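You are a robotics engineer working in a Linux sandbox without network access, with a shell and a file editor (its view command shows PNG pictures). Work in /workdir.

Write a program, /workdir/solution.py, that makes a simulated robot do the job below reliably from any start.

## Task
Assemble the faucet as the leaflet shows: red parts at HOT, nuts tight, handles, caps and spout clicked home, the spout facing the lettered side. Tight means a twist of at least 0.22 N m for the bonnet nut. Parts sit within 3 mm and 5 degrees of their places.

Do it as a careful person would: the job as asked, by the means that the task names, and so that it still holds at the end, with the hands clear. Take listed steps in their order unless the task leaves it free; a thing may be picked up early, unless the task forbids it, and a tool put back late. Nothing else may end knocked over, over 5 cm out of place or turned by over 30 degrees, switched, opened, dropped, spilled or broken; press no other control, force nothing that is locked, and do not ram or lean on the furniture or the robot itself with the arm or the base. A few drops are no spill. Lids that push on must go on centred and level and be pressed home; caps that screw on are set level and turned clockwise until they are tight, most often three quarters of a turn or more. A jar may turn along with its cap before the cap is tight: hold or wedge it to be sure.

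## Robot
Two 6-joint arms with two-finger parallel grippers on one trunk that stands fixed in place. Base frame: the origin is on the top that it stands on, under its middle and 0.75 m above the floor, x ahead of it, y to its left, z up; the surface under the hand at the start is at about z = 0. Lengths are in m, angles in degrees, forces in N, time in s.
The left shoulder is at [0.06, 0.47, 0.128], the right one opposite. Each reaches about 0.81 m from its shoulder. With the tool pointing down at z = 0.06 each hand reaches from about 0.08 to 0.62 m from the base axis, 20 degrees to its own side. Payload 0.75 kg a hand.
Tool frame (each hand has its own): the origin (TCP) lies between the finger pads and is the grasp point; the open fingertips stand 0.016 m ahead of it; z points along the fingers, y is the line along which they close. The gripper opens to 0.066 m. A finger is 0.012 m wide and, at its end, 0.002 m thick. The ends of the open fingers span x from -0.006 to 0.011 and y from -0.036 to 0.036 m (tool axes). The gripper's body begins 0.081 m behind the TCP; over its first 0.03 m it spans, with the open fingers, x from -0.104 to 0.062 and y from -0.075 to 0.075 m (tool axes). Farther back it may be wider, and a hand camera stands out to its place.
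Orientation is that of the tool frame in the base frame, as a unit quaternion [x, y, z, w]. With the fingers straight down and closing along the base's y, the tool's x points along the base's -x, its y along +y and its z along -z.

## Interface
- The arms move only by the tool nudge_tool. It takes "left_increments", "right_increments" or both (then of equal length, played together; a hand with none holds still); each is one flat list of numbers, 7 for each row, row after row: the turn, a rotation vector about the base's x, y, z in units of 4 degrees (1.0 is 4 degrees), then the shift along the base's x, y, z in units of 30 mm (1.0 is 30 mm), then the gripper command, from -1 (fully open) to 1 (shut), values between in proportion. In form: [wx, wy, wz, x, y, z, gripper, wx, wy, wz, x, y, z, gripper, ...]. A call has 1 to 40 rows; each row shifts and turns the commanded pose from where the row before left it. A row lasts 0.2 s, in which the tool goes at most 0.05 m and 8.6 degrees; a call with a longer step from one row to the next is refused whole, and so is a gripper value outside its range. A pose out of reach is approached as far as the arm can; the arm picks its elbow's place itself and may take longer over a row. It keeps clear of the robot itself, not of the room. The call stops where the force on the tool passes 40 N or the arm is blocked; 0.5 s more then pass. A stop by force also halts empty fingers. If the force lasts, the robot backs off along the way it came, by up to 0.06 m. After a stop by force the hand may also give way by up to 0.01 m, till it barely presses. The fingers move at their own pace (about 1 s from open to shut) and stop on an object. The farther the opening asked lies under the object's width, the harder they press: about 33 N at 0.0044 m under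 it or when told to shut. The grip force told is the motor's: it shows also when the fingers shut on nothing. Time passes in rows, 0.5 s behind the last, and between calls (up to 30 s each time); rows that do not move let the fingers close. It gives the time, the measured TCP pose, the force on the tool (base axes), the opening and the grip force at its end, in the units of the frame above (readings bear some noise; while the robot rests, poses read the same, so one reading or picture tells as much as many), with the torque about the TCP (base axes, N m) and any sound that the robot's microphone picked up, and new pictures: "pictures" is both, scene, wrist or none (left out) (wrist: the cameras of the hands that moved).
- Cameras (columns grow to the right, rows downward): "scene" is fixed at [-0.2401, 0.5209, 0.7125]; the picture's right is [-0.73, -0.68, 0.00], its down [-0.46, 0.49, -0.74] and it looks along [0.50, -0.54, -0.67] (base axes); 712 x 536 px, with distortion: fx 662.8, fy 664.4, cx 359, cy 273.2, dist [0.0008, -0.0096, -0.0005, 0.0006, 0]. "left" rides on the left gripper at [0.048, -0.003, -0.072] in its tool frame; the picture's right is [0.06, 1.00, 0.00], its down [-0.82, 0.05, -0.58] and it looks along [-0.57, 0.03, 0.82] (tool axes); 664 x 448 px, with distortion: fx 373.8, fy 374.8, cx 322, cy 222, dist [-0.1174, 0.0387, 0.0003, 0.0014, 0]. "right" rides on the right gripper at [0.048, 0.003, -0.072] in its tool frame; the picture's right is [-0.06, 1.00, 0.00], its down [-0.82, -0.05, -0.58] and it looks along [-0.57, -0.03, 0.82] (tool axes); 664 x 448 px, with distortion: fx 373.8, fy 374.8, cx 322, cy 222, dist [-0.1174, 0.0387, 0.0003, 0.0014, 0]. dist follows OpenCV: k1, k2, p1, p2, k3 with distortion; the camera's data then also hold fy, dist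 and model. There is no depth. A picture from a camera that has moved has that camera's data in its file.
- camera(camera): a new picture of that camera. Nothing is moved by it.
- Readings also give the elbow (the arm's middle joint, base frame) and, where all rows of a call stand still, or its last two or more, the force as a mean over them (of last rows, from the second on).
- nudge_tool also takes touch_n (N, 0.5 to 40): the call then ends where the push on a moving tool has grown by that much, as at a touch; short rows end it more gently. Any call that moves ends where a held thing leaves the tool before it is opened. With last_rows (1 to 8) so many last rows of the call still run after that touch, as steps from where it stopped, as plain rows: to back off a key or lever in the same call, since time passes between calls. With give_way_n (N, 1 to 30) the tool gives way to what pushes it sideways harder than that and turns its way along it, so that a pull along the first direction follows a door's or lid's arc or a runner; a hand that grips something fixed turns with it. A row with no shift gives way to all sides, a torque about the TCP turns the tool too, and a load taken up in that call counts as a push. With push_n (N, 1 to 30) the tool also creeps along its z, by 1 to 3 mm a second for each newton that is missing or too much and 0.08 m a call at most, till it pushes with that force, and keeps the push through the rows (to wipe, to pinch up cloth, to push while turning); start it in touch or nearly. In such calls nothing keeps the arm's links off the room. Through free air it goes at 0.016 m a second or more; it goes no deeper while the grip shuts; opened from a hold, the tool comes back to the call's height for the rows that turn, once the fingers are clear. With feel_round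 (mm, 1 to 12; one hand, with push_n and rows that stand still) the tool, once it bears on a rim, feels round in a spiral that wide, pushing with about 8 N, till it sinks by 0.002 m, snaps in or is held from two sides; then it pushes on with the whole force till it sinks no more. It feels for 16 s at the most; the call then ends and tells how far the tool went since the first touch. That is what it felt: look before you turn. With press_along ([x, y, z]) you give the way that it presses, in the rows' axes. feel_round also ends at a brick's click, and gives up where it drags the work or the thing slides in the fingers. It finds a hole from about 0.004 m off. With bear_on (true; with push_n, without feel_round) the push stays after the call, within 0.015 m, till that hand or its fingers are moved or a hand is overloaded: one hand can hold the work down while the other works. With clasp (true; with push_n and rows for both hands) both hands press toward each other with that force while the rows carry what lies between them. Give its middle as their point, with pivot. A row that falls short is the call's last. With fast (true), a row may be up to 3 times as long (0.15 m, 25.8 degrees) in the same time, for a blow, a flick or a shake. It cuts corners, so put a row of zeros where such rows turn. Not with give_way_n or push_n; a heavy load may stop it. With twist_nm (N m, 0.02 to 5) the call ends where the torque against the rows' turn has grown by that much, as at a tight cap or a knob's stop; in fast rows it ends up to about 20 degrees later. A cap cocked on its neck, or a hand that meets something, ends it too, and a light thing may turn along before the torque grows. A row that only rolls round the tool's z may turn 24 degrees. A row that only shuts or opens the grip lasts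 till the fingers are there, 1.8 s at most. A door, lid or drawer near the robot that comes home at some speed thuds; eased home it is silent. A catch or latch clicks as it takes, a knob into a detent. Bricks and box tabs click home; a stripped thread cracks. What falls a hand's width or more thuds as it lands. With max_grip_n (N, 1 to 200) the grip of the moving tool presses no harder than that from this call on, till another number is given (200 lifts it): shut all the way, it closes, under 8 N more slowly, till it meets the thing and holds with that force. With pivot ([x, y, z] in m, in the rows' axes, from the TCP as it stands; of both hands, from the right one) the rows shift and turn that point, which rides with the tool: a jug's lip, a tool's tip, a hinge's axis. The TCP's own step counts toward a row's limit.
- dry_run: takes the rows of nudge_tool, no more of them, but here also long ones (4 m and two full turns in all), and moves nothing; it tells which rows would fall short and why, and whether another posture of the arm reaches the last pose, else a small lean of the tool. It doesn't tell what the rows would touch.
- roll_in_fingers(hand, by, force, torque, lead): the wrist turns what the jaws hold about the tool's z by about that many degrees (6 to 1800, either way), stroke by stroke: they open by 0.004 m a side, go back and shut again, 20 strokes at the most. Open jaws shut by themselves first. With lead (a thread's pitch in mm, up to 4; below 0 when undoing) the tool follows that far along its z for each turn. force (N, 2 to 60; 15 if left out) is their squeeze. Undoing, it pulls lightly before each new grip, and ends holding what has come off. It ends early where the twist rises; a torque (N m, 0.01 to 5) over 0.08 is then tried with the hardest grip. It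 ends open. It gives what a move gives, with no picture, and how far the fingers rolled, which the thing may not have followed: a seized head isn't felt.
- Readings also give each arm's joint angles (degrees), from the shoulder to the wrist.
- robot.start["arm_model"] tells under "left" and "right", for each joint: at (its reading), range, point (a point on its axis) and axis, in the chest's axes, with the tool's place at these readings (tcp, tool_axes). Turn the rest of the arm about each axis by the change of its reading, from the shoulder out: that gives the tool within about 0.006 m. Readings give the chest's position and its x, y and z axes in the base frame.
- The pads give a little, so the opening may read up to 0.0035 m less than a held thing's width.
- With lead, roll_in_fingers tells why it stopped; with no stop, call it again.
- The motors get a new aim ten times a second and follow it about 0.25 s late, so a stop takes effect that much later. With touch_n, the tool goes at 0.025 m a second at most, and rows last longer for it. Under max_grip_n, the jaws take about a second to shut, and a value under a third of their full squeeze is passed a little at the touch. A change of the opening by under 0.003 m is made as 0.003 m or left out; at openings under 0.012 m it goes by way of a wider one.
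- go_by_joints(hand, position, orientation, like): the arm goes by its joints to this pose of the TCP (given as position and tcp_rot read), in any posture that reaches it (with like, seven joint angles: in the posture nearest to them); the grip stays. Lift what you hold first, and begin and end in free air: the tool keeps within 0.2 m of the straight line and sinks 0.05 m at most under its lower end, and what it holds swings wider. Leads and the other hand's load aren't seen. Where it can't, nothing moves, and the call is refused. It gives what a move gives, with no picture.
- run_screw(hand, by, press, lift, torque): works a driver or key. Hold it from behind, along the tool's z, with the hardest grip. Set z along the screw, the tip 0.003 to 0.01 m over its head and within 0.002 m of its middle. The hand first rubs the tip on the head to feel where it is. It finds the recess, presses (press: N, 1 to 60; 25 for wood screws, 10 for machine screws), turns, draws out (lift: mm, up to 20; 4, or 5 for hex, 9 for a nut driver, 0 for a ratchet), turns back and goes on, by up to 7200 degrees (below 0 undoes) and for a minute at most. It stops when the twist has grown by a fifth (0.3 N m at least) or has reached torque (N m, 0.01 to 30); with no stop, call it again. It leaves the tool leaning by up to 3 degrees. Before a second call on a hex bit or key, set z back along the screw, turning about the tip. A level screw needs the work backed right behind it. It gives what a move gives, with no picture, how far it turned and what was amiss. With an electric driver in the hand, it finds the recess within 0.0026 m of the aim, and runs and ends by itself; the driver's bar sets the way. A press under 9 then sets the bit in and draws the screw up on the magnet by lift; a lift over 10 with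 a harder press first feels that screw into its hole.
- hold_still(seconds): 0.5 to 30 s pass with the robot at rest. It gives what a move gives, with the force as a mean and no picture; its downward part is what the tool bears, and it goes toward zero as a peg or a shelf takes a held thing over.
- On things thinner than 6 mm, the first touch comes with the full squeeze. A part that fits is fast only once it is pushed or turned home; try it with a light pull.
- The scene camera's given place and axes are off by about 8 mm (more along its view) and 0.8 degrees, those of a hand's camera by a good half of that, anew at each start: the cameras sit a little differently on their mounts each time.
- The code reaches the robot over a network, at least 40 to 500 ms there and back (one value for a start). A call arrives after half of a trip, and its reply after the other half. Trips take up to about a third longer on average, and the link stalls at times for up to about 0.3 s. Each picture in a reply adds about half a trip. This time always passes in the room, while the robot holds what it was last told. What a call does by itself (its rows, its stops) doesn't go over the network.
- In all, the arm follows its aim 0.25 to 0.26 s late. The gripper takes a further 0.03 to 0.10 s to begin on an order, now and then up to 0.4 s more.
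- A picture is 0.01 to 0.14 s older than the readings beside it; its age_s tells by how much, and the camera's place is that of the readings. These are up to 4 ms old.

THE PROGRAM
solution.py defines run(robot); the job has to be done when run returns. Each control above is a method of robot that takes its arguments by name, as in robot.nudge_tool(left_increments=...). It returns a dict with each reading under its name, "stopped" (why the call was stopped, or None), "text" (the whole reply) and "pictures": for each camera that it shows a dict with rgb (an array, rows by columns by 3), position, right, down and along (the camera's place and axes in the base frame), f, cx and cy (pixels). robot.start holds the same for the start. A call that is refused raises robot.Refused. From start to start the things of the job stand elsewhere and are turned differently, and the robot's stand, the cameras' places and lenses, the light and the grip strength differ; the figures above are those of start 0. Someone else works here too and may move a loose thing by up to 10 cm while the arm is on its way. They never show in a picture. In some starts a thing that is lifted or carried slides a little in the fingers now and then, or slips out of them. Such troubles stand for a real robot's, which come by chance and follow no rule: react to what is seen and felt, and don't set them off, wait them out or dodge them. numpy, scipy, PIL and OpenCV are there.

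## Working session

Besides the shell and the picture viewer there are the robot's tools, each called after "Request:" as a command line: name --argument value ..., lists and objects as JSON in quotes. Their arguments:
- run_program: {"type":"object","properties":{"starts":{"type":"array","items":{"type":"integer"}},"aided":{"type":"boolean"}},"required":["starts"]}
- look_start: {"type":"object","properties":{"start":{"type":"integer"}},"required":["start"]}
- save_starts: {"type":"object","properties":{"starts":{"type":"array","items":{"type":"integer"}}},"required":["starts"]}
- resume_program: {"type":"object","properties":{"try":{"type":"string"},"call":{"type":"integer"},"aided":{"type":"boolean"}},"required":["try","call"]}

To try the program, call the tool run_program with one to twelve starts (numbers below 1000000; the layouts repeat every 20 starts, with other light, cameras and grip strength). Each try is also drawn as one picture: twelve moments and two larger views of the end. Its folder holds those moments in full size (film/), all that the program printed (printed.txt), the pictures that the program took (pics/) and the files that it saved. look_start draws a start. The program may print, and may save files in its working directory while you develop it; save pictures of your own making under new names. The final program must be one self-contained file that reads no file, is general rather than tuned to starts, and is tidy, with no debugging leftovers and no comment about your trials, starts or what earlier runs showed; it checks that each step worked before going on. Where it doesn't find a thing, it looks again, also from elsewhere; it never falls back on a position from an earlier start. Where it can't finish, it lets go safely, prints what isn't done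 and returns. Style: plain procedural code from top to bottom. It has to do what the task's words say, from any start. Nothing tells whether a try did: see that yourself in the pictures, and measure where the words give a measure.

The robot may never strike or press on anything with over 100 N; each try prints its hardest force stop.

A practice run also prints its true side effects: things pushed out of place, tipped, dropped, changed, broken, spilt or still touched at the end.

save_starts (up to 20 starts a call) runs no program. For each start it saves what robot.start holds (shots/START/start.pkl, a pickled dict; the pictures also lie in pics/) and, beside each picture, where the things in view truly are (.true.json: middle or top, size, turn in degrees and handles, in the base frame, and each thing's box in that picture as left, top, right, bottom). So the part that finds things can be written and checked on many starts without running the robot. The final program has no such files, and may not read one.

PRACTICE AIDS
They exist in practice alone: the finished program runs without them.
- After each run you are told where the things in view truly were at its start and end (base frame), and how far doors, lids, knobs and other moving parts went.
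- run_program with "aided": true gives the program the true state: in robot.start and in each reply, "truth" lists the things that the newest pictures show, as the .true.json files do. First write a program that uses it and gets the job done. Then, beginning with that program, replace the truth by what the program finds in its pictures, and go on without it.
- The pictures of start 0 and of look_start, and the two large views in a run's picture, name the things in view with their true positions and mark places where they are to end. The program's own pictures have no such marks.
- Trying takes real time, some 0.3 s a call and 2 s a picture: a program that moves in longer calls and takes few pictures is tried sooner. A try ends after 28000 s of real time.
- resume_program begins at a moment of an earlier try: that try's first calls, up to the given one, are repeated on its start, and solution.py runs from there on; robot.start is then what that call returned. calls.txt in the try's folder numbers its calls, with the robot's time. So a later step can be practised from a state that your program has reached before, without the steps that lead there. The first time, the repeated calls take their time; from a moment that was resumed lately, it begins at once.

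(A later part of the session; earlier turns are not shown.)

Request:
run_program --starts '[402,403,405,407,409,410,413,417,401,400,414,416]'

```text
start 402: the program ran to its end; ended at 1678 s after 917 calls; force stops 0; side effects: none; picture: runs/047_start402/film.png
truly, at the start (base frame, m): faucet body middle [0.31, -0.07, 0.04], turned -90.0 degrees; hot valve middle [0.426, 0.242, 0.035], turned -157.0 degrees; bell cover middle [0.221, 0.191, 0.026], turned -163.0 degrees; cold valve middle [0.362, 0.224, 0.035], turned 146.0 degrees; bell cover middle [0.256, 0.281, 0.026], turned 6.0 degrees; spout sleeve middle [0.221, -0.33, 0.017], turned 49.0 degrees; bonnet nut middle [0.355, 0.128, 0.016], turned -19.0 degrees; cross handle middle [0.351, -0.303, 0.021], turned 174.0 degrees; hot index cap middle [0.277, -0.334, 0.015], turned -92.0 degrees; bonnet nut middle [0.329, 0.297, 0.016], turned 18.0 degrees; cross handle middle [0.362, -0.439, 0.021], turned -45.0 degrees; cold index cap middle [0.237, -0.252, 0.015], turned 41.0 degrees; gooseneck spout middle [0.452, -0.332, 0.104], turned -2.0 degrees; faucet valve board middle [0.345, 0.228, 0.004], turned -83.0 degrees; faucet trim board middle [0.361, -0.352, 0.015], turned -92.0 degrees; faucet leaflet middle [0.617, -0.045, 0.133], turned -91.0 degrees
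truly, at the end (base frame, m): faucet body middle [0.31, -0.069, 0.04], turned -92.0 degrees; bell cover middle [0.314, 0.034, 0.074], turned -135.0 degrees; bell cover middle [0.307, -0.17, 0.074], turned -82.0 degrees; spout sleeve middle [0.31, -0.068, 0.068], turned -37.0 degrees; cross handle middle [0.314, 0.033, 0.109], turned 177.0 degrees; cross handle middle [0.306, -0.17, 0.109], turned 178.0 degrees; cold index cap middle [0.306, -0.17, 0.125], turned -47.0 degrees; gooseneck spout middle [0.263, -0.067, 0.155], turned -92.0 degrees; faucet trim board middle [0.361, -0.353, 0.015], turned -92.0 degrees; faucet valve board middle [0.345, 0.228, 0.004], turned -83.0 degrees; checked towel middle [0.641, 0.404, 0.019], its own corners [[0.602, 0.506, 0.001], [0.549, 0.411, 0.001], [0.719, 0.351, 0.01], [0.722, 0.385, 0.001]], 22% lying open

start 403: the program ran to its end; ended at 1901 s after 1019 calls; force stops 0; side effects: none; picture: runs/047_start403/film.png
truly, at the start (base frame, m): faucet body middle [0.31, -0.07, 0.04], turned -90.0 degrees; hot valve middle [0.503, 0.258, 0.01], turned -85.0 degrees; bell cover middle [0.284, 0.311, 0.026], turned 87.0 degrees; cold valve middle [0.282, 0.113, 0.035], turned 105.0 degrees; bell cover middle [0.433, 0.12, 0.026], turned -78.0 degrees; spout sleeve middle [0.299, -0.475, 0.02], turned -70.0 degrees; bonnet nut middle [0.346, 0.12, 0.016], turned 141.0 degrees; cross handle middle [0.335, -0.302, 0.021], turned 116.0 degrees; bonnet nut middle [0.332, 0.235, 0.016], turned -85.0 degrees; cross handle middle [0.353, -0.408, 0.021], turned 2.0 degrees; cold index cap middle [0.196, -0.246, 0.007], turned -136.0 degrees; gooseneck spout middle [0.447, -0.333, 0.104], turned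 0.0 degrees; faucet valve board middle [0.332, 0.23, 0.004], turned -85.0 degrees; faucet leaflet middle [0.625, -0.048, 0.133], turned -92.0 degrees; faucet trim board middle [0.358, -0.358, 0.015], turned -90.0 degrees
truly, at the end (base frame, m): faucet body middle [0.309, -0.07, 0.04], turned -91.0 degrees; bell cover middle [0.31, 0.03, 0.074], turned 10.0 degrees; cold valve middle [0.307, -0.172, 0.083], turned 7.0 degrees; bell cover middle [0.308, -0.172, 0.074], turned 159.0 degrees; spout sleeve middle [0.309, -0.07, 0.068], turned 11.0 degrees; cross handle middle [0.31, 0.031, 0.109], turned 87.0 degrees; hot index cap middle [0.31, 0.031, 0.125], turned -179.0 degrees; cross handle middle [0.308, -0.172, 0.109], turned 89.0 degrees; cold index cap middle [0.308, -0.172, 0.125], turned -31.0 degrees; gooseneck spout middle [0.262, -0.07, 0.155], turned -91.0 degrees; faucet trim board middle [0.358, -0.358, 0.015], turned -90.0 degrees; faucet valve board middle [0.332, 0.23, 0.004], turned -85.0 degrees; checked towel middle [0.641, 0.404, 0.019], its own corners [[0.602, 0.506, 0.001], [0.549, 0.411, 0.001], [0.719, 0.351, 0.01], [0.722, 0.385, 0.001]], 22% lying open

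start 405: the program ran to its end; ended at 1793 s after 895 calls; force stops 0; side effects: none; picture: runs/047_start405/film.png
truly, at the start (base frame, m): faucet body middle [0.275, -0.112, 0.04], turned -96.0 degrees; hot valve middle [0.243, 0.173, 0.035], turned -20.0 degrees; bell cover middle [0.416, 0.291, 0.023], turned -177.0 degrees; cold valve middle [0.371, 0.074, 0.035], turned 42.0 degrees; bell cover middle [0.412, 0.156, 0.026], turned -178.0 degrees; spout sleeve middle [0.225, -0.532, 0.02], turned 3.0 degrees; bonnet nut middle [0.317, 0.199, 0.016], turned -42.0 degrees; cross handle middle [0.28, -0.355, 0.021], turned 162.0 degrees; hot index cap middle [0.199, -0.411, 0.015], turned -5.0 degrees; bonnet nut middle [0.23, 0.256, 0.016], turned 49.0 degrees; cross handle middle [0.296, -0.439, 0.021], turned -91.0 degrees; cold index cap middle [0.199, -0.359, 0.015], turned -128.0 degrees; gooseneck spout middle [0.386, -0.391, 0.104], turned -1.0 degrees; faucet valve board middle [0.285, 0.188, 0.004], turned -96.0 degrees; faucet leaflet middle [0.559, 0.004, 0.133], turned -87.0 degrees; faucet trim board middle [0.296, -0.414, 0.015], turned -91.0 degrees
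truly, at the end (base frame, m): faucet body middle [0.274, -0.113, 0.04], turned -96.0 degrees; bell cover middle [0.284, -0.011, 0.074], turned 66.0 degrees; bell cover middle [0.264, -0.213, 0.074], turned -78.0 degrees; spout sleeve middle [0.274, -0.112, 0.068], turned 73.0 degrees; cross handle middle [0.264, -0.214, 0.109], turned -97.0 degrees; hot index cap middle [0.284, -0.011, 0.125], turned -145.0 degrees; cross handle middle [0.284, -0.011, 0.109], turned -97.0 degrees; cold index cap middle [0.264, -0.214, 0.125], turned -174.0 degrees; gooseneck spout middle [0.228, -0.107, 0.155], turned -96.0 degrees; faucet trim board middle [0.296, -0.414, 0.015], turned -91.0 degrees; faucet valve board middle [0.285, 0.189, 0.004], turned -96.0 degrees; checked towel middle [0.591, 0.354, 0.019], its own corners [[0.552, 0.456, 0.001], [0.499, 0.361, 0.001], [0.669, 0.3, 0.009], [0.67, 0.336, 0.001]], 22% lying open

start 407: the program ran to its end; ended at 1528 s after 864 calls; force stops 0; side effects: none; picture: runs/047_start407/film.png
truly, at the start (base frame, m): faucet body middle [0.31, 0.03, 0.04], turned -90.0 degrees; hot valve middle [0.254, 0.346, 0.035], turned 33.0 degrees; bell cover middle [0.432, 0.217, 0.026], turned -159.0 degrees; cold valve middle [0.406, 0.287, 0.035], turned -41.0 degrees; bell cover middle [0.339, 0.432, 0.026], turned -82.0 degrees; spout sleeve middle [0.205, -0.375, 0.018], turned 77.0 degrees; bonnet nut middle [0.352, 0.292, 0.016], turned 126.0 degrees; cross handle middle [0.33, -0.19, 0.021], turned 77.0 degrees; hot index cap middle [0.269, -0.232, 0.015], turned 101.0 degrees; bonnet nut middle [0.354, 0.359, 0.016], turned -113.0 degrees; cross handle middle [0.338, -0.292, 0.021], turned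 -90.0 degrees; cold index cap middle [0.209, -0.161, 0.015], turned 90.0 degrees; gooseneck spout middle [0.427, -0.242, 0.104], turned 0.0 degrees; faucet valve board middle [0.334, 0.341, 0.004], turned -104.0 degrees; faucet trim board middle [0.338, -0.267, 0.015], turned -90.0 degrees; faucet leaflet middle [0.616, 0.129, 0.133], turned -92.0 degrees
truly, at the end (base frame, m): faucet body middle [0.311, 0.027, 0.04], turned -91.0 degrees; bell cover middle [0.31, -0.074, 0.074], turned 124.0 degrees; bell cover middle [0.312, 0.128, 0.074], turned -158.0 degrees; spout sleeve middle [0.311, 0.027, 0.068], turned 162.0 degrees; cross handle middle [0.312, 0.129, 0.109], turned 179.0 degrees; hot index cap middle [0.312, 0.129, 0.125], turned -136.0 degrees; cross handle middle [0.31, -0.075, 0.109], turned -1.0 degrees; cold index cap middle [0.31, -0.075, 0.125], turned 57.0 degrees; gooseneck spout middle [0.265, 0.027, 0.155], turned -90.0 degrees; faucet valve board middle [0.334, 0.341, 0.004], turned -104.0 degrees; faucet trim board middle [0.338, -0.267, 0.015], turned -90.0 degrees; faucet leaflet middle [0.616, 0.129, 0.133], turned -92.0 degrees; salt mill middle [0.69, -0.5, 0.09], turned -90.0 degrees

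start 409: the program ran to its end; ended at 1712 s after 943 calls; force stops 0; side effects: none; picture: runs/047_start409/film.png
truly, at the start (base frame, m): faucet body middle [0.31, -0.07, 0.04], turned -90.0 degrees; hot valve middle [0.37, 0.246, 0.035], turned -177.0 degrees; bell cover middle [0.455, 0.123, 0.026], turned 77.0 degrees; cold valve middle [0.392, 0.178, 0.035], turned 152.0 degrees; bell cover middle [0.205, 0.276, 0.024], turned 98.0 degrees; spout sleeve middle [0.273, -0.458, 0.02], turned -45.0 degrees; bonnet nut middle [0.304, 0.179, 0.016], turned 173.0 degrees; cross handle middle [0.298, -0.275, 0.021], turned -42.0 degrees; hot index cap middle [0.259, -0.343, 0.015], turned -94.0 degrees; bonnet nut middle [0.358, 0.335, 0.016], turned -144.0 degrees; cross handle middle [0.354, -0.443, 0.021], turned 155.0 degrees; cold index cap middle [0.19, -0.251, 0.007], turned -168.0 degrees; gooseneck spout middle [0.434, -0.347, 0.104], turned -4.0 degrees; faucet valve board middle [0.345, 0.22, 0.004], turned -90.0 degrees; faucet leaflet middle [0.612, -0.103, 0.133], turned -87.0 degrees; faucet trim board middle [0.343, -0.365, 0.015], turned -94.0 degrees
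truly, at the end (base frame, m): faucet body middle [0.307, -0.067, 0.04], turned -87.0 degrees; bell cover middle [0.312, -0.169, 0.074], turned -54.0 degrees; bell cover middle [0.3, 0.035, 0.074], turned 147.0 degrees; spout sleeve middle [0.306, -0.068, 0.068], turned 47.0 degrees; cross handle middle [0.301, 0.034, 0.109], turned 4.0 degrees; hot index cap middle [0.301, 0.034, 0.125], turned -26.0 degrees; cross handle middle [0.313, -0.169, 0.109], turned 4.0 degrees; cold index cap middle [0.313, -0.169, 0.125], turned -177.0 degrees; gooseneck spout middle [0.26, -0.07, 0.155], turned -86.0 degrees; faucet trim board middle [0.341, -0.365, 0.015], turned -94.0 degrees; faucet valve board middle [0.345, 0.22, 0.004], turned -90.0 degrees; checked towel middle [0.641, 0.404, 0.019], its own corners [[0.602, 0.506, 0.001], [0.548, 0.411, 0.001], [0.719, 0.351, 0.01], [0.722, 0.385, 0.001]], 22% lying open; faucet leaflet middle [0.612, -0.103, 0.133], turned -87.0 degrees

start 410: the program ran to its end; ended at 1570 s after 901 calls; force stops 0; side effects: none; picture: runs/047_start410/film.png
truly, at the start (base frame, m): faucet body middle [0.31, -0.07, 0.04], turned -90.0 degrees; hot valve middle [0.389, 0.213, 0.035], turned -128.0 degrees; bell cover middle [0.29, 0.121, 0.026], turned -79.0 degrees; cold valve middle [0.52, 0.193, 0.01], turned 94.0 degrees; bell cover middle [0.394, 0.301, 0.026], turned 49.0 degrees; spout sleeve middle [0.243, -0.452, 0.02], turned -140.0 degrees; bonnet nut middle [0.355, 0.109, 0.016], turned 76.0 degrees; cross handle middle [0.373, -0.283, 0.021], turned -5.0 degrees; hot index cap middle [0.269, -0.379, 0.015], turned -88.0 degrees; bonnet nut middle [0.29, 0.212, 0.016], turned 105.0 degrees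; cross handle middle [0.348, -0.472, 0.021], turned 7.0 degrees; cold index cap middle [0.222, -0.281, 0.015], turned 28.0 degrees; gooseneck spout middle [0.439, -0.328, 0.104], turned 2.0 degrees; faucet valve board middle [0.342, 0.208, 0.004], turned -89.0 degrees; faucet trim board middle [0.35, -0.356, 0.015], turned -88.0 degrees; faucet leaflet middle [0.602, -0.162, 0.133], turned -89.0 degrees
truly, at the end (base frame, m): faucet body middle [0.309, -0.07, 0.04], turned -90.0 degrees; bell cover middle [0.31, 0.031, 0.074], turned -85.0 degrees; bell cover middle [0.308, -0.171, 0.074], turned -98.0 degrees; spout sleeve middle [0.309, -0.07, 0.068], turned -109.0 degrees; cross handle middle [0.309, -0.171, 0.109], turned -1.0 degrees; hot index cap middle [0.309, 0.032, 0.125], turned -15.0 degrees; cross handle middle [0.309, 0.032, 0.109], turned 90.0 degrees; cold index cap middle [0.309, -0.171, 0.125], turned 35.0 degrees; gooseneck spout middle [0.263, -0.071, 0.155], turned -89.0 degrees; faucet trim board middle [0.35, -0.356, 0.015], turned -88.0 degrees; faucet valve board middle [0.342, 0.208, 0.004], turned -89.0 degrees; faucet leaflet middle [0.602, -0.162, 0.133], turned -89.0 degrees; checked towel middle [0.641, 0.404, 0.019], its own corners [[0.602, 0.506, 0.001], [0.549, 0.411, 0.001], [0.719, 0.351, 0.01], [0.722, 0.385, 0.001]], 22% lying open

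start 413: the program ran to its end; ended at 1696 s after 986 calls; force stops 0; side effects: none; picture: runs/047_start413/film.png
truly, at the start (base frame, m): faucet body middle [0.31, -0.07, 0.04], turned -90.0 degrees; hot valve middle [0.279, 0.273, 0.035], turned 178.0 degrees; bell cover middle [0.224, 0.258, 0.026], turned 78.0 degrees; cold valve middle [0.417, 0.319, 0.035], turned 88.0 degrees; bell cover middle [0.324, 0.328, 0.026], turned -116.0 degrees; spout sleeve middle [0.213, -0.325, 0.017], turned -180.0 degrees; bonnet nut middle [0.312, 0.149, 0.016], turned 12.0 degrees; cross handle middle [0.374, -0.347, 0.021], turned -105.0 degrees; hot index cap middle [0.261, -0.418, 0.015], turned 85.0 degrees; bonnet nut middle [0.385, 0.233, 0.016], turned 98.0 degrees; cross handle middle [0.367, -0.469, 0.021], turned -180.0 degrees; cold index cap middle [0.296, -0.268, 0.015], turned -85.0 degrees; gooseneck spout middle [0.444, -0.333, 0.104], turned -1.0 degrees; faucet valve board middle [0.346, 0.244, 0.004], turned -92.0 degrees; faucet leaflet middle [0.607, 0.027, 0.133], turned -92.0 degrees; faucet trim board middle [0.354, -0.356, 0.015], turned -91.0 degrees
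truly, at the end (base frame, m): faucet body middle [0.313, -0.055, 0.04], turned -89.0 degrees; bell cover middle [0.314, -0.157, 0.074], turned -20.0 degrees; bell cover middle [0.311, 0.047, 0.074], turned -125.0 degrees; spout sleeve middle [0.312, -0.055, 0.068], turned 104.0 degrees; cross handle middle [0.314, -0.157, 0.109], turned 1.0 degrees; cross handle middle [0.311, 0.046, 0.109], turned 2.0 degrees; cold index cap middle [0.314, -0.157, 0.125], turned -125.0 degrees; gooseneck spout middle [0.266, -0.056, 0.155], turned -90.0 degrees; faucet trim board middle [0.353, -0.356, 0.015], turned -91.0 degrees; faucet valve board middle [0.346, 0.244, 0.004], turned -92.0 degrees; checked towel middle [0.641, 0.404, 0.019], its own corners [[0.602, 0.506, 0.001], [0.548, 0.411, 0.001], [0.719, 0.351, 0.01], [0.722, 0.385, 0.001]], 22% lying open

start 417: the program ran to its end; ended at 2055 s after 1127 calls; force stops 0; side effects: none; picture: runs/047_start417/film.png
truly, at the start (base frame, m): faucet body middle [0.31, -0.07, 0.04], turned -90.0 degrees; hot valve middle [0.528, 0.166, 0.01], turned -95.0 degrees; bell cover middle [0.265, 0.139, 0.026], turned -28.0 degrees; cold valve middle [0.299, 0.258, 0.035], turned 146.0 degrees; bell cover middle [0.439, 0.301, 0.026], turned -131.0 degrees; spout sleeve middle [0.223, -0.48, 0.02], turned 90.0 degrees; bonnet nut middle [0.422, 0.204, 0.016], turned -135.0 degrees; cross handle middle [0.323, -0.297, 0.021], turned -91.0 degrees; hot index cap middle [0.217, -0.311, 0.015], turned -47.0 degrees; bonnet nut middle [0.346, 0.321, 0.016], turned -93.0 degrees; cross handle middle [0.343, -0.445, 0.021], turned -95.0 degrees; cold index cap middle [0.224, -0.267, 0.015], turned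 126.0 degrees; gooseneck spout middle [0.412, -0.344, 0.104], turned -1.0 degrees; faucet valve board middle [0.349, 0.234, 0.004], turned -93.0 degrees; faucet leaflet middle [0.614, -0.12, 0.133], turned -87.0 degrees; faucet trim board middle [0.322, -0.367, 0.015], turned -91.0 degrees
truly, at the end (base frame, m): faucet body middle [0.313, -0.074, 0.04], turned -89.0 degrees; hot valve middle [0.311, 0.028, 0.083], turned -137.0 degrees; bell cover middle [0.314, -0.176, 0.074], turned -153.0 degrees; cold valve middle [0.314, -0.175, 0.083], turned 29.0 degrees; bell cover middle [0.311, 0.028, 0.074], turned 162.0 degrees; spout sleeve middle [0.313, -0.073, 0.068], turned -3.0 degrees; cross handle middle [0.311, 0.028, 0.109], turned -92.0 degrees; hot index cap middle [0.311, 0.028, 0.125], turned -96.0 degrees; cross handle middle [0.314, -0.175, 0.109], turned 90.0 degrees; cold index cap middle [0.314, -0.175, 0.125], turned 125.0 degrees; gooseneck spout middle [0.266, -0.074, 0.155], turned -90.0 degrees; faucet trim board middle [0.322, -0.367, 0.015], turned -91.0 degrees; faucet valve board middle [0.349, 0.234, 0.004], turned -93.0 degrees; faucet leaflet middle [0.614, -0.12, 0.133], turned -87.0 degrees; checked towel middle [0.641, 0.404, 0.019], its own corners [[0.602, 0.506, 0.001], [0.549, 0.411, 0.001], [0.719, 0.351, 0.01], [0.722, 0.385, 0.001]], 22% lying open

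start 401: the program ran to its end; ended at 1933 s after 1145 calls; force stops 0; side effects: none; picture: runs/047_start401/film.png
truly, at the start (base frame, m): faucet body middle [0.31, -0.07, 0.04], turned -90.0 degrees; hot valve middle [0.453, 0.306, 0.035], turned 9.0 degrees; bell cover middle [0.47, 0.236, 0.026], turned -138.0 degrees; cold valve middle [0.422, 0.052, 0.01], turned 2.0 degrees; bell cover middle [0.269, 0.139, 0.026], turned -177.0 degrees; spout sleeve middle [0.223, -0.451, 0.02], turned -1.0 degrees; bonnet nut middle [0.365, 0.204, 0.016], turned -24.0 degrees; cross handle middle [0.361, -0.294, 0.021], turned -97.0 degrees; hot index cap middle [0.231, -0.378, 0.015], turned -86.0 degrees; bonnet nut middle [0.321, 0.289, 0.016], turned -7.0 degrees; cross handle middle [0.327, -0.44, 0.021], turned 83.0 degrees; cold index cap middle [0.277, -0.278, 0.015], turned -97.0 degrees; gooseneck spout middle [0.444, -0.351, 0.104], turned -7.0 degrees; faucet valve board middle [0.345, 0.223, 0.004], turned -90.0 degrees; faucet trim board middle [0.352, -0.363, 0.015], turned -97.0 degrees; faucet leaflet middle [0.621, -0.035, 0.133], turned -91.0 degrees
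truly, at the end (base frame, m): faucet body middle [0.312, -0.074, 0.04], turned -89.0 degrees; bell cover middle [0.31, 0.026, 0.074], turned -180.0 degrees; bell cover middle [0.314, -0.175, 0.074], turned 63.0 degrees; spout sleeve middle [0.311, -0.074, 0.068], turned 136.0 degrees; cross handle middle [0.313, -0.176, 0.109], turned -179.0 degrees; hot index cap middle [0.31, 0.027, 0.125], turned 47.0 degrees; cross handle middle [0.31, 0.027, 0.109], turned 89.0 degrees; cold index cap middle [0.313, -0.176, 0.125], turned -93.0 degrees; gooseneck spout middle [0.265, -0.075, 0.155], turned -89.0 degrees; faucet trim board middle [0.352, -0.363, 0.015], turned -97.0 degrees; faucet valve board middle [0.345, 0.223, 0.004], turned -90.0 degrees; checked towel middle [0.641, 0.404, 0.019], its own corners [[0.602, 0.506, 0.001], [0.549, 0.411, 0.001], [0.719, 0.351, 0.01], [0.722, 0.385, 0.001]], 22% lying open

start 400: the program ran to its end; ended at 1899 s after 915 calls; force stops 0; side effects: none; picture: runs/047_start400/film.png
truly, at the start (base frame, m): faucet body middle [0.26, -0.02, 0.04], turned -90.0 degrees; hot valve middle [0.354, 0.219, 0.035], turned -69.0 degrees; bell cover middle [0.415, 0.171, 0.026], turned -165.0 degrees; cold valve middle [0.185, 0.178, 0.035], turned 103.0 degrees; bell cover middle [0.158, 0.317, 0.024], turned -9.0 degrees; spout sleeve middle [0.206, -0.391, 0.02], turned -84.0 degrees; bonnet nut middle [0.279, 0.159, 0.016], turned 32.0 degrees; cross handle middle [0.268, -0.214, 0.021], turned 102.0 degrees; hot index cap middle [0.174, -0.305, 0.015], turned -168.0 degrees; bonnet nut middle [0.285, 0.235, 0.016], turned -23.0 degrees; cross handle middle [0.319, -0.381, 0.021], turned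 -112.0 degrees; cold index cap middle [0.15, -0.238, 0.007], turned 45.0 degrees; gooseneck spout middle [0.388, -0.277, 0.104], turned 1.0 degrees; faucet valve board middle [0.295, 0.27, 0.004], turned -90.0 degrees; faucet leaflet middle [0.564, -0.023, 0.133], turned -90.0 degrees; faucet trim board middle [0.298, -0.304, 0.015], turned -89.0 degrees
truly, at the end (base frame, m): faucet body middle [0.263, -0.024, 0.04], turned -89.0 degrees; bell cover middle [0.262, 0.078, 0.074], turned 60.0 degrees; cold valve middle [0.265, -0.125, 0.083], turned 135.0 degrees; bell cover middle [0.265, -0.126, 0.074], turned 113.0 degrees; spout sleeve middle [0.263, -0.024, 0.068], turned 153.0 degrees; cross handle middle [0.262, 0.078, 0.109], turned -89.0 degrees; cross handle middle [0.265, -0.125, 0.109], turned -89.0 degrees; cold index cap middle [0.265, -0.125, 0.125], turned 126.0 degrees; gooseneck spout middle [0.217, -0.025, 0.155], turned -89.0 degrees; faucet trim board middle [0.298, -0.304, 0.015], turned -89.0 degrees; faucet valve board middle [0.295, 0.27, 0.004], turned -90.0 degrees; checked towel middle [0.591, 0.454, 0.019], its own corners [[0.552, 0.556, 0.001], [0.499, 0.461, 0.001], [0.669, 0.401, 0.01], [0.672, 0.435, 0.001]], 22% lying open; salt mill middle [0.64, -0.55, 0.09], turned -90.0 degrees

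start 414: the program ran to its end; ended at 1778 s after 920 calls; force stops 0; side effects: none; picture: runs/047_start414/film.png
truly, at the start (base frame, m): faucet body middle [0.31, -0.07, 0.04], turned -90.0 degrees; hot valve middle [0.243, 0.106, 0.035], turned 34.0 degrees; bell cover middle [0.466, 0.263, 0.026], turned 61.0 degrees; cold valve middle [0.296, 0.085, 0.029], turned -37.0 degrees; bell cover middle [0.229, 0.248, 0.026], turned 177.0 degrees; spout sleeve middle [0.368, -0.487, 0.02], turned 57.0 degrees; bonnet nut middle [0.312, 0.169, 0.016], turned -58.0 degrees; cross handle middle [0.367, -0.299, 0.021], turned 3.0 degrees; hot index cap middle [0.231, -0.36, 0.015], turned -15.0 degrees; bonnet nut middle [0.343, 0.302, 0.016], turned -48.0 degrees; cross handle middle [0.377, -0.411, 0.021], turned 2.0 degrees; cold index cap middle [0.281, -0.313, 0.015], turned -137.0 degrees; gooseneck spout middle [0.446, -0.344, 0.104], turned 0.0 degrees; faucet valve board middle [0.34, 0.224, 0.004], turned -88.0 degrees; faucet trim board middle [0.356, -0.368, 0.015], turned -90.0 degrees; faucet leaflet middle [0.619, -0.059, 0.133], turned -92.0 degrees
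truly, at the end (base frame, m): faucet body middle [0.292, -0.043, 0.04], turned -86.0 degrees; bell cover middle [0.284, 0.058, 0.074], turned 11.0 degrees; bell cover middle [0.299, -0.145, 0.074], turned -50.0 degrees; spout sleeve middle [0.291, -0.043, 0.068], turned 118.0 degrees; cross handle middle [0.284, 0.058, 0.109], turned 3.0 degrees; hot index cap middle [0.284, 0.058, 0.125], turned -80.0 degrees; cross handle middle [0.299, -0.144, 0.109], turned -88.0 degrees; cold index cap middle [0.299, -0.144, 0.125], turned -166.0 degrees; gooseneck spout middle [0.246, -0.047, 0.155], turned -85.0 degrees; faucet trim board middle [0.356, -0.368, 0.015], turned -90.0 degrees; faucet valve board middle [0.34, 0.224, 0.004], turned -88.0 degrees; checked towel middle [0.641, 0.404, 0.019], its own corners [[0.602, 0.506, 0.001], [0.549, 0.411, 0.001], [0.719, 0.351, 0.01], [0.722, 0.385, 0.001]], 22% lying open

start 416: the program ran to its end; ended at 1669 s after 861 calls; force stops 0; side effects: none; picture: runs/047_start416/film.png
truly, at the start (base frame, m): faucet body middle [0.282, -0.108, 0.04], turned -93.0 degrees; hot valve middle [0.319, 0.134, 0.035], turned 106.0 degrees; bell cover middle [0.421, 0.046, 0.022], turned -81.0 degrees; cold valve middle [0.272, 0.203, 0.035], turned 97.0 degrees; bell cover middle [0.342, 0.259, 0.026], turned -132.0 degrees; spout sleeve middle [0.149, -0.322, 0.017], turned -178.0 degrees; bonnet nut middle [0.315, 0.078, 0.016], turned -128.0 degrees; cross handle middle [0.277, -0.346, 0.021], turned -133.0 degrees; hot index cap middle [0.214, -0.383, 0.015], turned 164.0 degrees; bonnet nut middle [0.248, 0.255, 0.016], turned 84.0 degrees; cross handle middle [0.249, -0.506, 0.021], turned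 112.0 degrees; cold index cap middle [0.203, -0.324, 0.015], turned -136.0 degrees; gooseneck spout middle [0.387, -0.387, 0.104], turned 4.0 degrees; faucet valve board middle [0.295, 0.17, 0.004], turned -90.0 degrees; faucet leaflet middle [0.571, -0.083, 0.133], turned -89.0 degrees; faucet trim board middle [0.299, -0.418, 0.015], turned -86.0 degrees
truly, at the end (base frame, m): faucet body middle [0.284, -0.109, 0.04], turned -95.0 degrees; hot valve middle [0.292, -0.008, 0.083], turned 65.0 degrees; bell cover middle [0.276, -0.21, 0.074], turned -50.0 degrees; bell cover middle [0.293, -0.008, 0.074], turned 151.0 degrees; spout sleeve middle [0.284, -0.109, 0.068], turned -59.0 degrees; cross handle middle [0.292, -0.008, 0.109], turned -96.0 degrees; hot index cap middle [0.292, -0.008, 0.125], turned -49.0 degrees; bonnet nut middle [0.276, -0.21, 0.073], turned 175.0 degrees; cross handle middle [0.276, -0.21, 0.109], turned 174.0 degrees; cold index cap middle [0.276, -0.21, 0.125], turned -67.0 degrees; gooseneck spout middle [0.238, -0.105, 0.155], turned -96.0 degrees; faucet trim board middle [0.298, -0.418, 0.015], turned -85.0 degrees; faucet valve board middle [0.295, 0.17, 0.004], turned -90.0 degrees; checked towel middle [0.591, 0.354, 0.019], its own corners [[0.552, 0.456, 0.001], [0.499, 0.361, 0.001], [0.669, 0.301, 0.01], [0.672, 0.335, 0.001]], 22% lying open; faucet leaflet middle [0.571, -0.083, 0.133], turned -89.0 degrees
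```

```bash
cd /workdir; for d in runs/047_*; do echo -n "$d: "; cat $d/printed.txt | wc -c; done; python3 - <<'E'
import glob,os,cv2,numpy as np
num=lambda f:int(os.path.basename(f).split('_')[0])
rows=[]
for s in (402,413,400):
    fs=[f for f in sorted(glob.glob(f'runs/047_start{s}/pics/*.png'),key=num) if 'scene' not in f][-6:]
    ims=[]
    for f in fs:
        im=cv2.resize(cv2.imread(f)[::-1,::-1],(266,179),interpolation=cv2.INTER_AREA); cv2.putText(im,f'{s} '+os.path.basename(f)[:-4],(3,14),0,.5,(0,255,255),1); ims.append(im)
    rows.append(np.hstack(ims))
cv2.imwrite('tmp/a.png',np.vstack(rows))
E
```

```text
runs/047_start400: 0
runs/047_start401: 0
runs/047_start402: 0
runs/047_start403: 0
runs/047_start405: 0
runs/047_start407: 0
runs/047_start409: 0
runs/047_start410: 0
runs/047_start413: 0
runs/047_start414: 0
runs/047_start416: 0
runs/047_start417: 0
```

View /workdir/tmp/a.png

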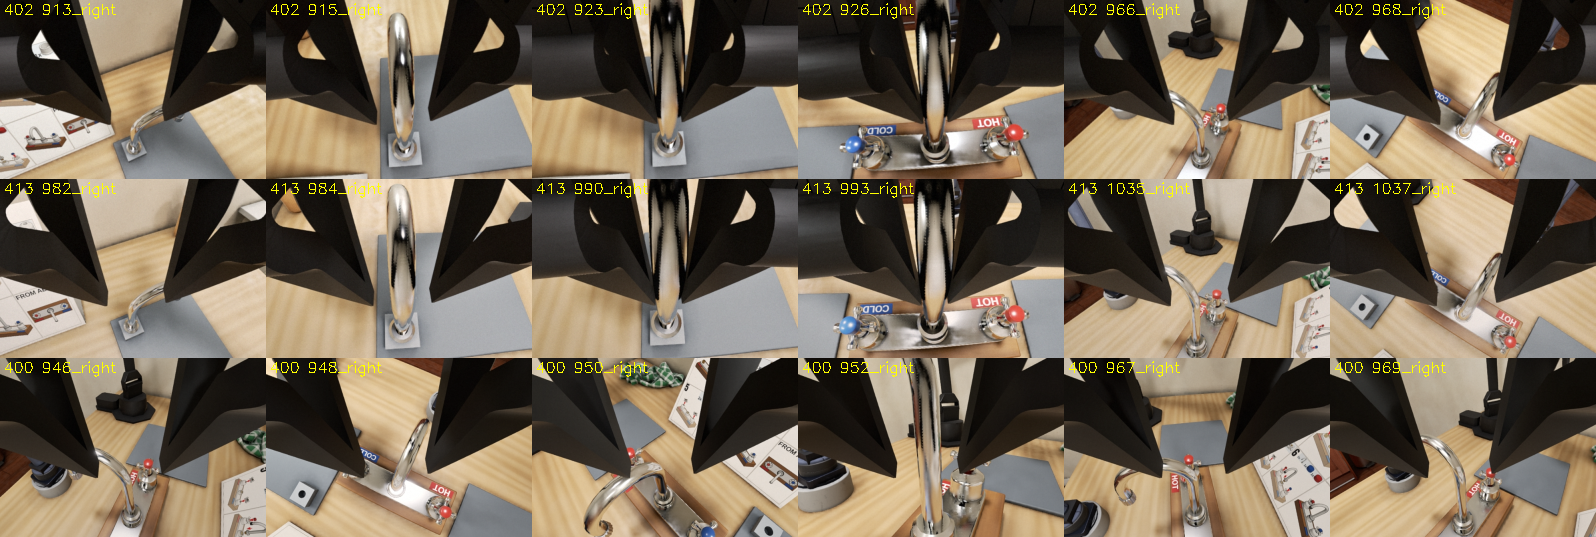

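View /workdir/runs/047_start414/film.png

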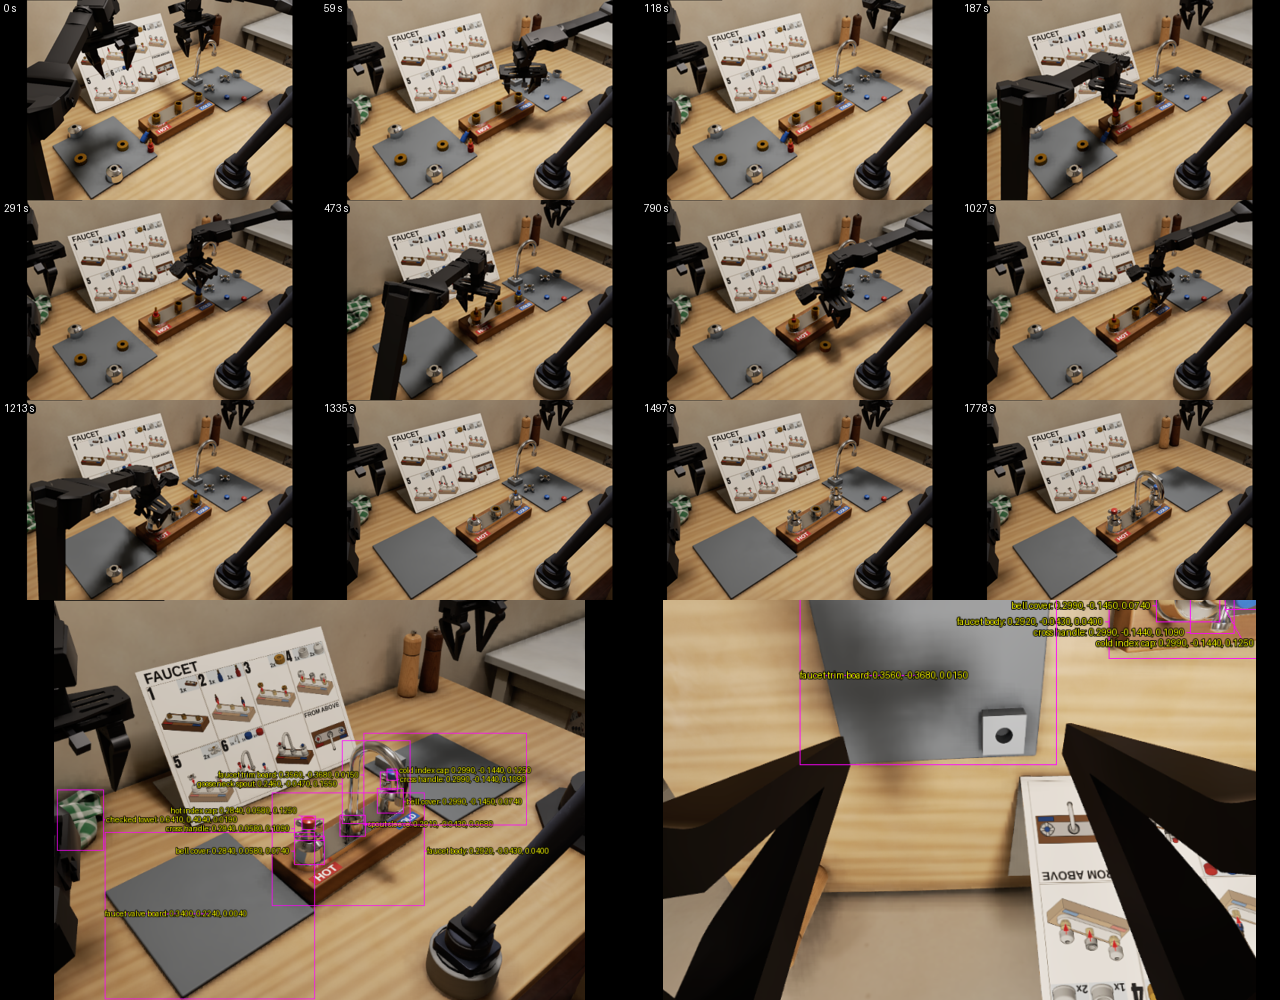

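```bash
cd /workdir; cat src/75_mount.py
```

```text
# ---------------------------------------------------------------- mounting parts on the body

WAY_IN = {"valve": (20, 20, 13), "nut": (40, 6.6, 3), "bell": (53.5, 4.5, 2.4), "sleeve": (23.5, 23.5, 17), "handle": (14, 14, 8),
          "cap": (3.5, 3.5, 2.8), "spout": (20, 20, 12)}  # mm over its place: clear of all, at the narrow entry, surely inside
OVERSHOOT = {"valve": 0.7, "nut": 0.4, "bell": 1.0, "sleeve": 1.3, "handle": -0.2, "cap": 0.6,
             "spout": 0.0}  # mm by which a held part lies beyond its outline's fit
PECKS = ([(0, 0), (-1.5, 0), (1.5, 0), (0, 1.5), (0, -1.5)], [(0, 0), (3, 0), (-3, 0), (0, 0), (1.5, 1.5), (-1.5, -1.5)],
         [(1.5, -1.5), (-1.5, 1.5), (0, 3), (0, -3), (0, 0)])  # mm ahead and aside at which the entry is felt for
CLICKS = {"handle": 27, "cap": 24, "spout": 30}  # the hardest push, in N, on the parts that click home
DROOP = 2.4  # degrees by which a spout leans towards its outlet until it has clicked


def hide_held(view):
    """A copy of the view in which what the hand holds counts as covered."""
    arm = S.arm[view.hand]
    view = SimpleNamespace(**vars(view))
    if arm.held is not None:
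        eye = apply(inverse(view.tool @ arm.grip), view.camera[:3, 3])
        pixels = project(view, apply(view.tool @ arm.grip, part_edges(arm.held.kind, arm.held.colour, eye)[:, :3]))
        hull = [cv2.convexHull(np.clip(pixels, -2000, 2000).astype(np.int32))]
        view.covered = cv2.polylines(cv2.fillPoly(view.covered.copy(), hull, 255), hull, True, 255, 9)
    return view


def see_body(view):
    """Correct the body's place, which a push or a person may have changed; whether the view shows it."""
    view = hide_held(view)
    guesses = [S.body] + [guess for guess in [label_guess(view)] if guess is not None]
    fits = [fit_body(view, guess, reaches, (0.01, 0.01, 1e-4, 1e-3, 1e-3, 0.05))
            for guess in guesses for reaches in ((4, 3, 3), (20, 14, 9, 5, 3, 3))]
    _, share, body = max(fits, key=lambda fit: fit[1] * fit[0].tried)
    marks = match_edges(view, carried(body, landmarks(apply(inverse(body), view.camera[:3, 3]))), 3)
    met = (np.abs(misfit(view, marks, marks.points, 1.0)[0]) < 1.5).sum()
    say("body", round(share, 2), _.tried, "marks", met, marks.tried, dpose(S.body, body))  #dev
    if share < 0.35 or met < max(15, 0.45 * marks.tried):
        shot("nobody", view, [body_outline(view)])  #dev
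        return False
    for part in S.parts:
        if part.boss is not None:
            part.pose = body @ inverse(S.body) @ part.pose
    S.body = body
    return True


def find_body(hand):
    """Look for the body from higher up."""
    for x, y in ((0, 0.05), (0, -0.03), (0.07, 0.12), (-0.07, 0.12)):
        view = look_at(hand, apply(S.body, [x, y * SIDE[hand], 0.04]), 0, 0.3)
        if view is not None and see_body(view):
            return
    raise Trouble("the faucet body is not to be seen")


def peephole(hand, T, target):
    """T moved level, if there is room, so that the camera sees the target past the held part."""
    ray, way = T[:3, :3] @ spin([0, -1, 0], 8.5)[:, 2], target - (T @ camera_mount(hand))[:3, 3]
    aside = shifted(T, way - ray * way[2] / ray[2])
    near = np.linalg.norm(aside[:3, 3] - T[:3, 3]) < 0.07
    return aside if near and free_posture(hand, aside, obstacles(hand), 0.003) is not None else T


def hover(hand, place):
    """Hold the part centred over a place, given in the body's frame; gives the tool pose that seats it there."""
    arm = S.arm[hand]
    clear = WAY_IN[arm.held.kind][0] * MM * UP
    for _ in range(4):
        aimed = best_turn(hand, [S.body @ place]) @ inverse(arm.grip)
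        place = inverse(S.body) @ aimed @ arm.grip
        travel(hand, peephole(hand, shifted(aimed, clear + 0.018 * UP), (S.body @ place)[:3, 3] + clear))
        view = look(hand)
        see_held(hand, view)
        if not see_body(view):
            find_body(hand)
            travel(hand, shifted(S.body @ place @ inverse(arm.grip), clear + 0.018 * UP))
        shot("hover", view, [body_outline(view), held_outline(view, hand)])  #dev
        T = S.body @ place @ inverse(arm.grip)
        if np.linalg.norm(difference(aimed, T) / [0.008, 0.008, 0.008, 0.1, 0.1, 0.1]) < 1:
            glide(hand, shifted(T, clear + 0.018 * UP), 0.01)
            settle(hand, shifted(T, clear + 0.008 * UP), 1 * MM, 3 * MM, arm.grip[:3, 3])
            return T
    raise Trouble("the %s cannot be brought over its place" % name_of(arm.held))


def run_up(hand, T, point, entry):
    """The pose from which the shoulder alone swings this point of the tool through its entry, and the tool square at T."""
    arm = S.arm[hand]
    _, joints, axes = forward(hand, arm.q + arm.error[:6])
    lever = np.cross(axes[1], apply(T, point) - joints[1])[2]
    at, over = (pose(joints[1], spin(axes[1], np.degrees(rise / lever))) @ pose(-joints[1]) @ T for rise in (entry, entry + 0.005))
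    return shifted(over, (apply(T, point) - apply(at, point)) * [1, 1, 0])


def sink(hand, T, point, inside, hardest):
    """Lower this point of the tool to where T puts it by strides of the shoulder, pressing only below the height `inside`.

    Gives the height left, infinite if the point slid off sideways, and whether it clicked."""
    arm, lead = S.arm[hand], press_lead(hand)
    sag, drag = leads(hand, arm.q)
    rest, push, touched = arm.q + sag, 0.0, None
    miss = apply(tool_pose(hand), point) - apply(T, point)
    for stride in range(1, 40):
        command = rest + push * lead
        command[1] = rest[1] + drag[1] + 3 * stride * lead[1]
        reply = send(hand, [command])
        before, miss = miss, apply(tool_pose(hand), point) - apply(T, point)
        held_up = felt(hand) > 4 and before[2] - miss[2] < 0.0012
        say("   sink", round(push), (miss * 1e3).round(1), err(hand, T)[3:], ft(hand))  #dev
        if reply.get("heard") == "snap":
            return miss[2], True
        if miss[2] < inside and felt(hand) > 4:
            push, touched = felt(hand) + 3 * held_up, miss if touched is None else touched
        if touched is not None and np.hypot(*(miss - touched)[:2]) > 0.0035:
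            return np.inf, False
        if reply["stopped"] or miss[2] < -0.004 or (held_up and felt(hand) > (hardest if miss[2] < inside else 4.5)):
            break
    return miss[2], False


def seat(hand, place, hardest):
    """Feel the held part onto a place on the body, press it with up to this force and let go."""
    arm = S.arm[hand]
    part, place, highest = arm.held, inverse(S.body) @ place, 0.0
    clear, entry, inside = np.array(WAY_IN[part.kind]) * MM
    for pecks in PECKS:
        T, foot = hover(hand, place), arm.grip[:3, 3]
        for ahead, aside in pecks:
            aim = shifted(T, spin(UP, tool_yaw(T)) @ [ahead - OVERSHOOT[part.kind], aside, 0] * MM)
            height = (apply(tool_pose(hand), foot) - apply(T, foot))[2]
            low = np.clip(highest - entry + inside - 0.001, inside, inside + 0.002)
            if height > entry + 0.016:
                settle(hand, shifted(aim, height * UP), 0.7 * MM, 3 * MM, foot)
                if not creep(hand, run_up(hand, aim, foot, entry), foot):
                    say("CREEP MET", (ahead, aside), err(hand, T), ft(hand))  #dev
                    glide(hand, shifted(tool_pose(hand), 0.006 * UP))
                    continue
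            settle(hand, run_up(hand, aim, foot, entry), 0.5 * MM, 1.5 * MM, foot)
            height, part.clicked = sink(hand, aim, foot, low + 0.001 * (part.kind in CLICKS), hardest)
            if part.clicked or height < low:
                let_go(hand)
                return
            say("STUCK", (ahead, aside), round(height * 1e3, 1))  #dev
            relax(hand)
            if part.kind == "handle":  # it may have twisted in the fingers, so it is to be looked at before it clicks
                hardest = 6
            if height == np.inf:
                break
            highest = max(highest, height)
            glide(hand, shifted(tool_pose(hand), 0.004 * UP))
        glide(hand, shifted(T, (clear + 0.012) * UP), 0.008)
    raise Trouble("the %s does not go onto its place" % name_of(part))


def side_views(target, distance):
    """Pictures of a place on the body from two sides, by the hand that is there if it can."""
    near = min(HANDS, key=lambda hand: np.linalg.norm(tool_pose(hand)[:3, 3] - target))
    stands = [(hand, heading(target - S.arm[hand].points[1])) for hand in (near, other_hand(near))]
    for hand, yaw in [(near, tool_yaw(tool_pose(near)))] + stands:
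        park(other_hand(hand))
        views = [view for view in (look_at(hand, target, yaw + turn, distance, 10) for turn in (-35, 35)) if view is not None]
        if any(see_body(view) for view in views[::-1]):
            return views
    find_body(hand)
    raise Trouble("the faucet cannot be seen from near by")


def measure(part):
    """Look at a mounted part from two sides; gives its height over its seat, its lean and its turn."""
    home = seat_pose(part.kind, part.boss)
    target = apply(home, (STACKS[part.kind][-1][2] - 5 if part.kind != "spout" else 110) * MM * UP)
    views = side_views(target, 0.25 if part.kind == "spout" else 0.17)
    home, fits, yaws = seat_pose(part.kind, part.boss), [], [heading(part.pose[:3, 0])]
    droop = spin([0, 1, 0], DROOP * (part.kind == "spout" and not part.clicked))
    if part.kind == "spout":
        poses = [pose(home[:3, 3], spin(UP, yaw) @ droop) for yaw in range(0, 360, 3)]
        ranked = scan(views, lambda eye: part_edges("spout", None, eye), poses, np.outer([0, 2, 5, 10], MM * UP), 4)
        yaws += [heading(T[:3, 0]) for _, T in ranked[:2]]
    for T in [pose(home[:3, 3] + height * MM * UP, spin(UP, yaw) @ droop) for yaw in yaws for height in (0, 3, 6, 10, 15, 20)]:
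        fits.append(new_part(part.kind, T, part.colour))
        fits[-1].share = fit_part(fits[-1], views, (8, 5, 3, 3), [1.5 * MM, 1.5 * MM, 4 * MM, 0.04, 0.04, 0.15])
    found = max(fits, key=lambda fit: fit.evidence)
    say("measure", name_of(part), round(found.share, 2), dpose(home, alike(part.kind, found.pose, home)), [round(f.evidence) for f in fits], seat_truth(part))  #dev
    for view in views: shot("measure", view, [outline(view, part.kind, part.colour, found.pose)])  #dev
    if found.share < 0.55 * SURE[part.kind] and not part.clicked:
        forget(part)
        raise Trouble("the %s is not on its place" % name_of(part))
    part.pose = alike(part.kind, found.pose, home)
    return part.pose[2, 3] - home[2, 3], angle(part.pose[:3, 2], UP), wrapped(heading(part.pose[:3, 0]) - heading(home[:3, 0]))


def come_over(part, height, point, pitches, opening):
    """Bring a hand just over a mounted part; gives it and the pose that puts this point of the tool on the axis at this height."""
    for _ in range(3):
        home = seat_pose(part.kind, part.boss)
        tools = np.array([home @ pose(height * MM * UP, facing(yaw, pitch)) @ pose(-point)
                          for yaw in range(0, 360, 15) for pitch in pitches])
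        costs = np.array([grasp_costs(hand, part, home, tools) + postures(hand, tools)[0][:, 5] ** 2 for hand in HANDS])
        if not np.isfinite(costs.min()):
            break
        k, turn = np.unravel_index(costs.argmin(), costs.shape)
        hand, grasp = HANDS[k], inverse(S.body) @ tools[turn]
        S.attempt = [(hand, tools[turn])]
        park(other_hand(hand))
        S.arm[hand].opening = opening
        travel(hand, shifted(tools[turn], 0.03 * UP))
        if see_body(look(hand)):
            return hand, S.body @ grasp
        S.spoilt += S.attempt
        find_body(hand)
    raise Trouble("no hand gets over the %s" % name_of(part))


def roll(part, height, sense):
    """Roll the nut up to a turn and a half; gives how far, and whether it ended at the torque that counts as tight."""
    hand, T = come_over(part, height + 11, PINCH * [0, 0, 1], [0], 0.056)
    rolled = 0.0
    for _ in range(3):
        glide(hand, backed(T, 0.002), 0.008)
        settle(hand, T, 0.7 * MM, 1.5 * MM)
        reply = S.robot.roll_in_fingers(hand=hand, by=180 * sense, force=20, torque=0.3 if sense > 0 else 0.5, lead=1.5 * sense)
        take_readings(reply)
        S.arm[hand].lead = leads(hand, S.arm[hand].q)[0]
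        say("rolled", reply["fingers rolled"], reply["strokes"], err(hand, T), ft(hand))  #dev
        rolled += abs(reply.get("fingers rolled", 0.0))
        set_fingers(hand, 0.056)
        if reply["stopped"]:
            break
    glide(hand, backed(T, 0.03))
    return rolled, "rose to the torque" in (reply["stopped"] or "")


def tighten(part):
    """Roll the nut down until the twist has twice in a row risen to the torque asked for."""
    rolled, stops = 0.0, 0
    for _ in range(9):
        turned_by, tight = roll(part, max(4.0 - rolled / 240, 0), 1)
        rolled, stops = rolled + turned_by, (stops + 1 if turned_by < 45 else 1) * tight
        if stops == 2:
            return
    raise Trouble("the nut does not come tight")


def press(part):
    """Push a handle or a cap home with the shut fingertips."""
    hand, T = come_over(part, STACKS[part.kind][-1][2], TIP, range(-20, 21, 5), 0.0)
    glide(hand, shifted(T, 0.014 * UP))
    settle(hand, run_up(hand, T, TIP, 0.005), 0.7 * MM, 2 * MM, TIP)
    part.clicked = sink(hand, T, TIP, 0.008, 30)[1]
    relax(hand)
    glide(hand, shifted(T, 0.04 * UP))
    set_fingers(hand, OPEN)


def swivel(part):
    """Turn the spout in its boss towards the lettered side, as far as one grasp allows; press it home if it needs but little."""
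    tools, measured = grasps("spout")[:, 0], part.pose
    turn = wrapped(heading(S.body[:3, 0]) + 180 - heading(measured[:3, 0]))
    yaws = np.linspace(0, turn, int(abs(turn) / 15) + 2)
    stages = [measured @ pose([0, 0, 0], spin(UP, yaw)) for yaw in yaws]
    costs = np.maximum.accumulate([[grasp_costs(hand, part, T, T @ tools) for hand in HANDS] for T in stages])
    costs = (costs + (np.abs(turn - yaws) / 5 + REGRASP * (yaws != turn))[:, None, None])[1:]
    if not np.isfinite(costs.min()):
        raise Trouble("no hand can turn the spout")
    stage, k, row = np.unravel_index(costs.argmin(), costs.shape)
    hand, move = HANDS[k], SimpleNamespace(hand=HANDS[k], grasp=tools[row])
    say("SWIVEL", move.hand, round(costs.min(), 1), round(turn), round(yaws[stage + 1]), apply(move.grasp, PINCH).round(3), round(angle(move.grasp[:3, 2], -UP)))  #dev
    approach(part, move, 1.0)
    part.pose = untwisted(part.pose, measured)
    close_on(part, move)
    try:
        grip, home = inverse(tool_pose(hand)) @ part.pose, seat_pose("spout", part.boss)
        start = pose([*home[:2, 3], part.pose[2, 3]], spin(UP, heading(measured[:3, 0])))
        for yaw in np.linspace(0, yaws[stage + 1], int(abs(yaws[stage + 1]) / 12) + 2)[1:]:
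            goal = start @ pose([0, 0, 0], spin(UP, yaw)) @ inverse(grip)
            glide(hand, goal, turn=3.0)
            say("   turned", round(yaw), err(hand, goal), ft(hand))  #dev
        if abs(turn) < 5:
            part.clicked = sink(hand, shifted(goal, -0.003 * UP), grip[:3, 3], 0.012, CLICKS["spout"])[1]
        part.pose = tool_pose(hand) @ grip
    finally:
        relax(hand, [0.0])
        set_fingers(hand, opening_for("spout"))
    draw_back(hand)
```

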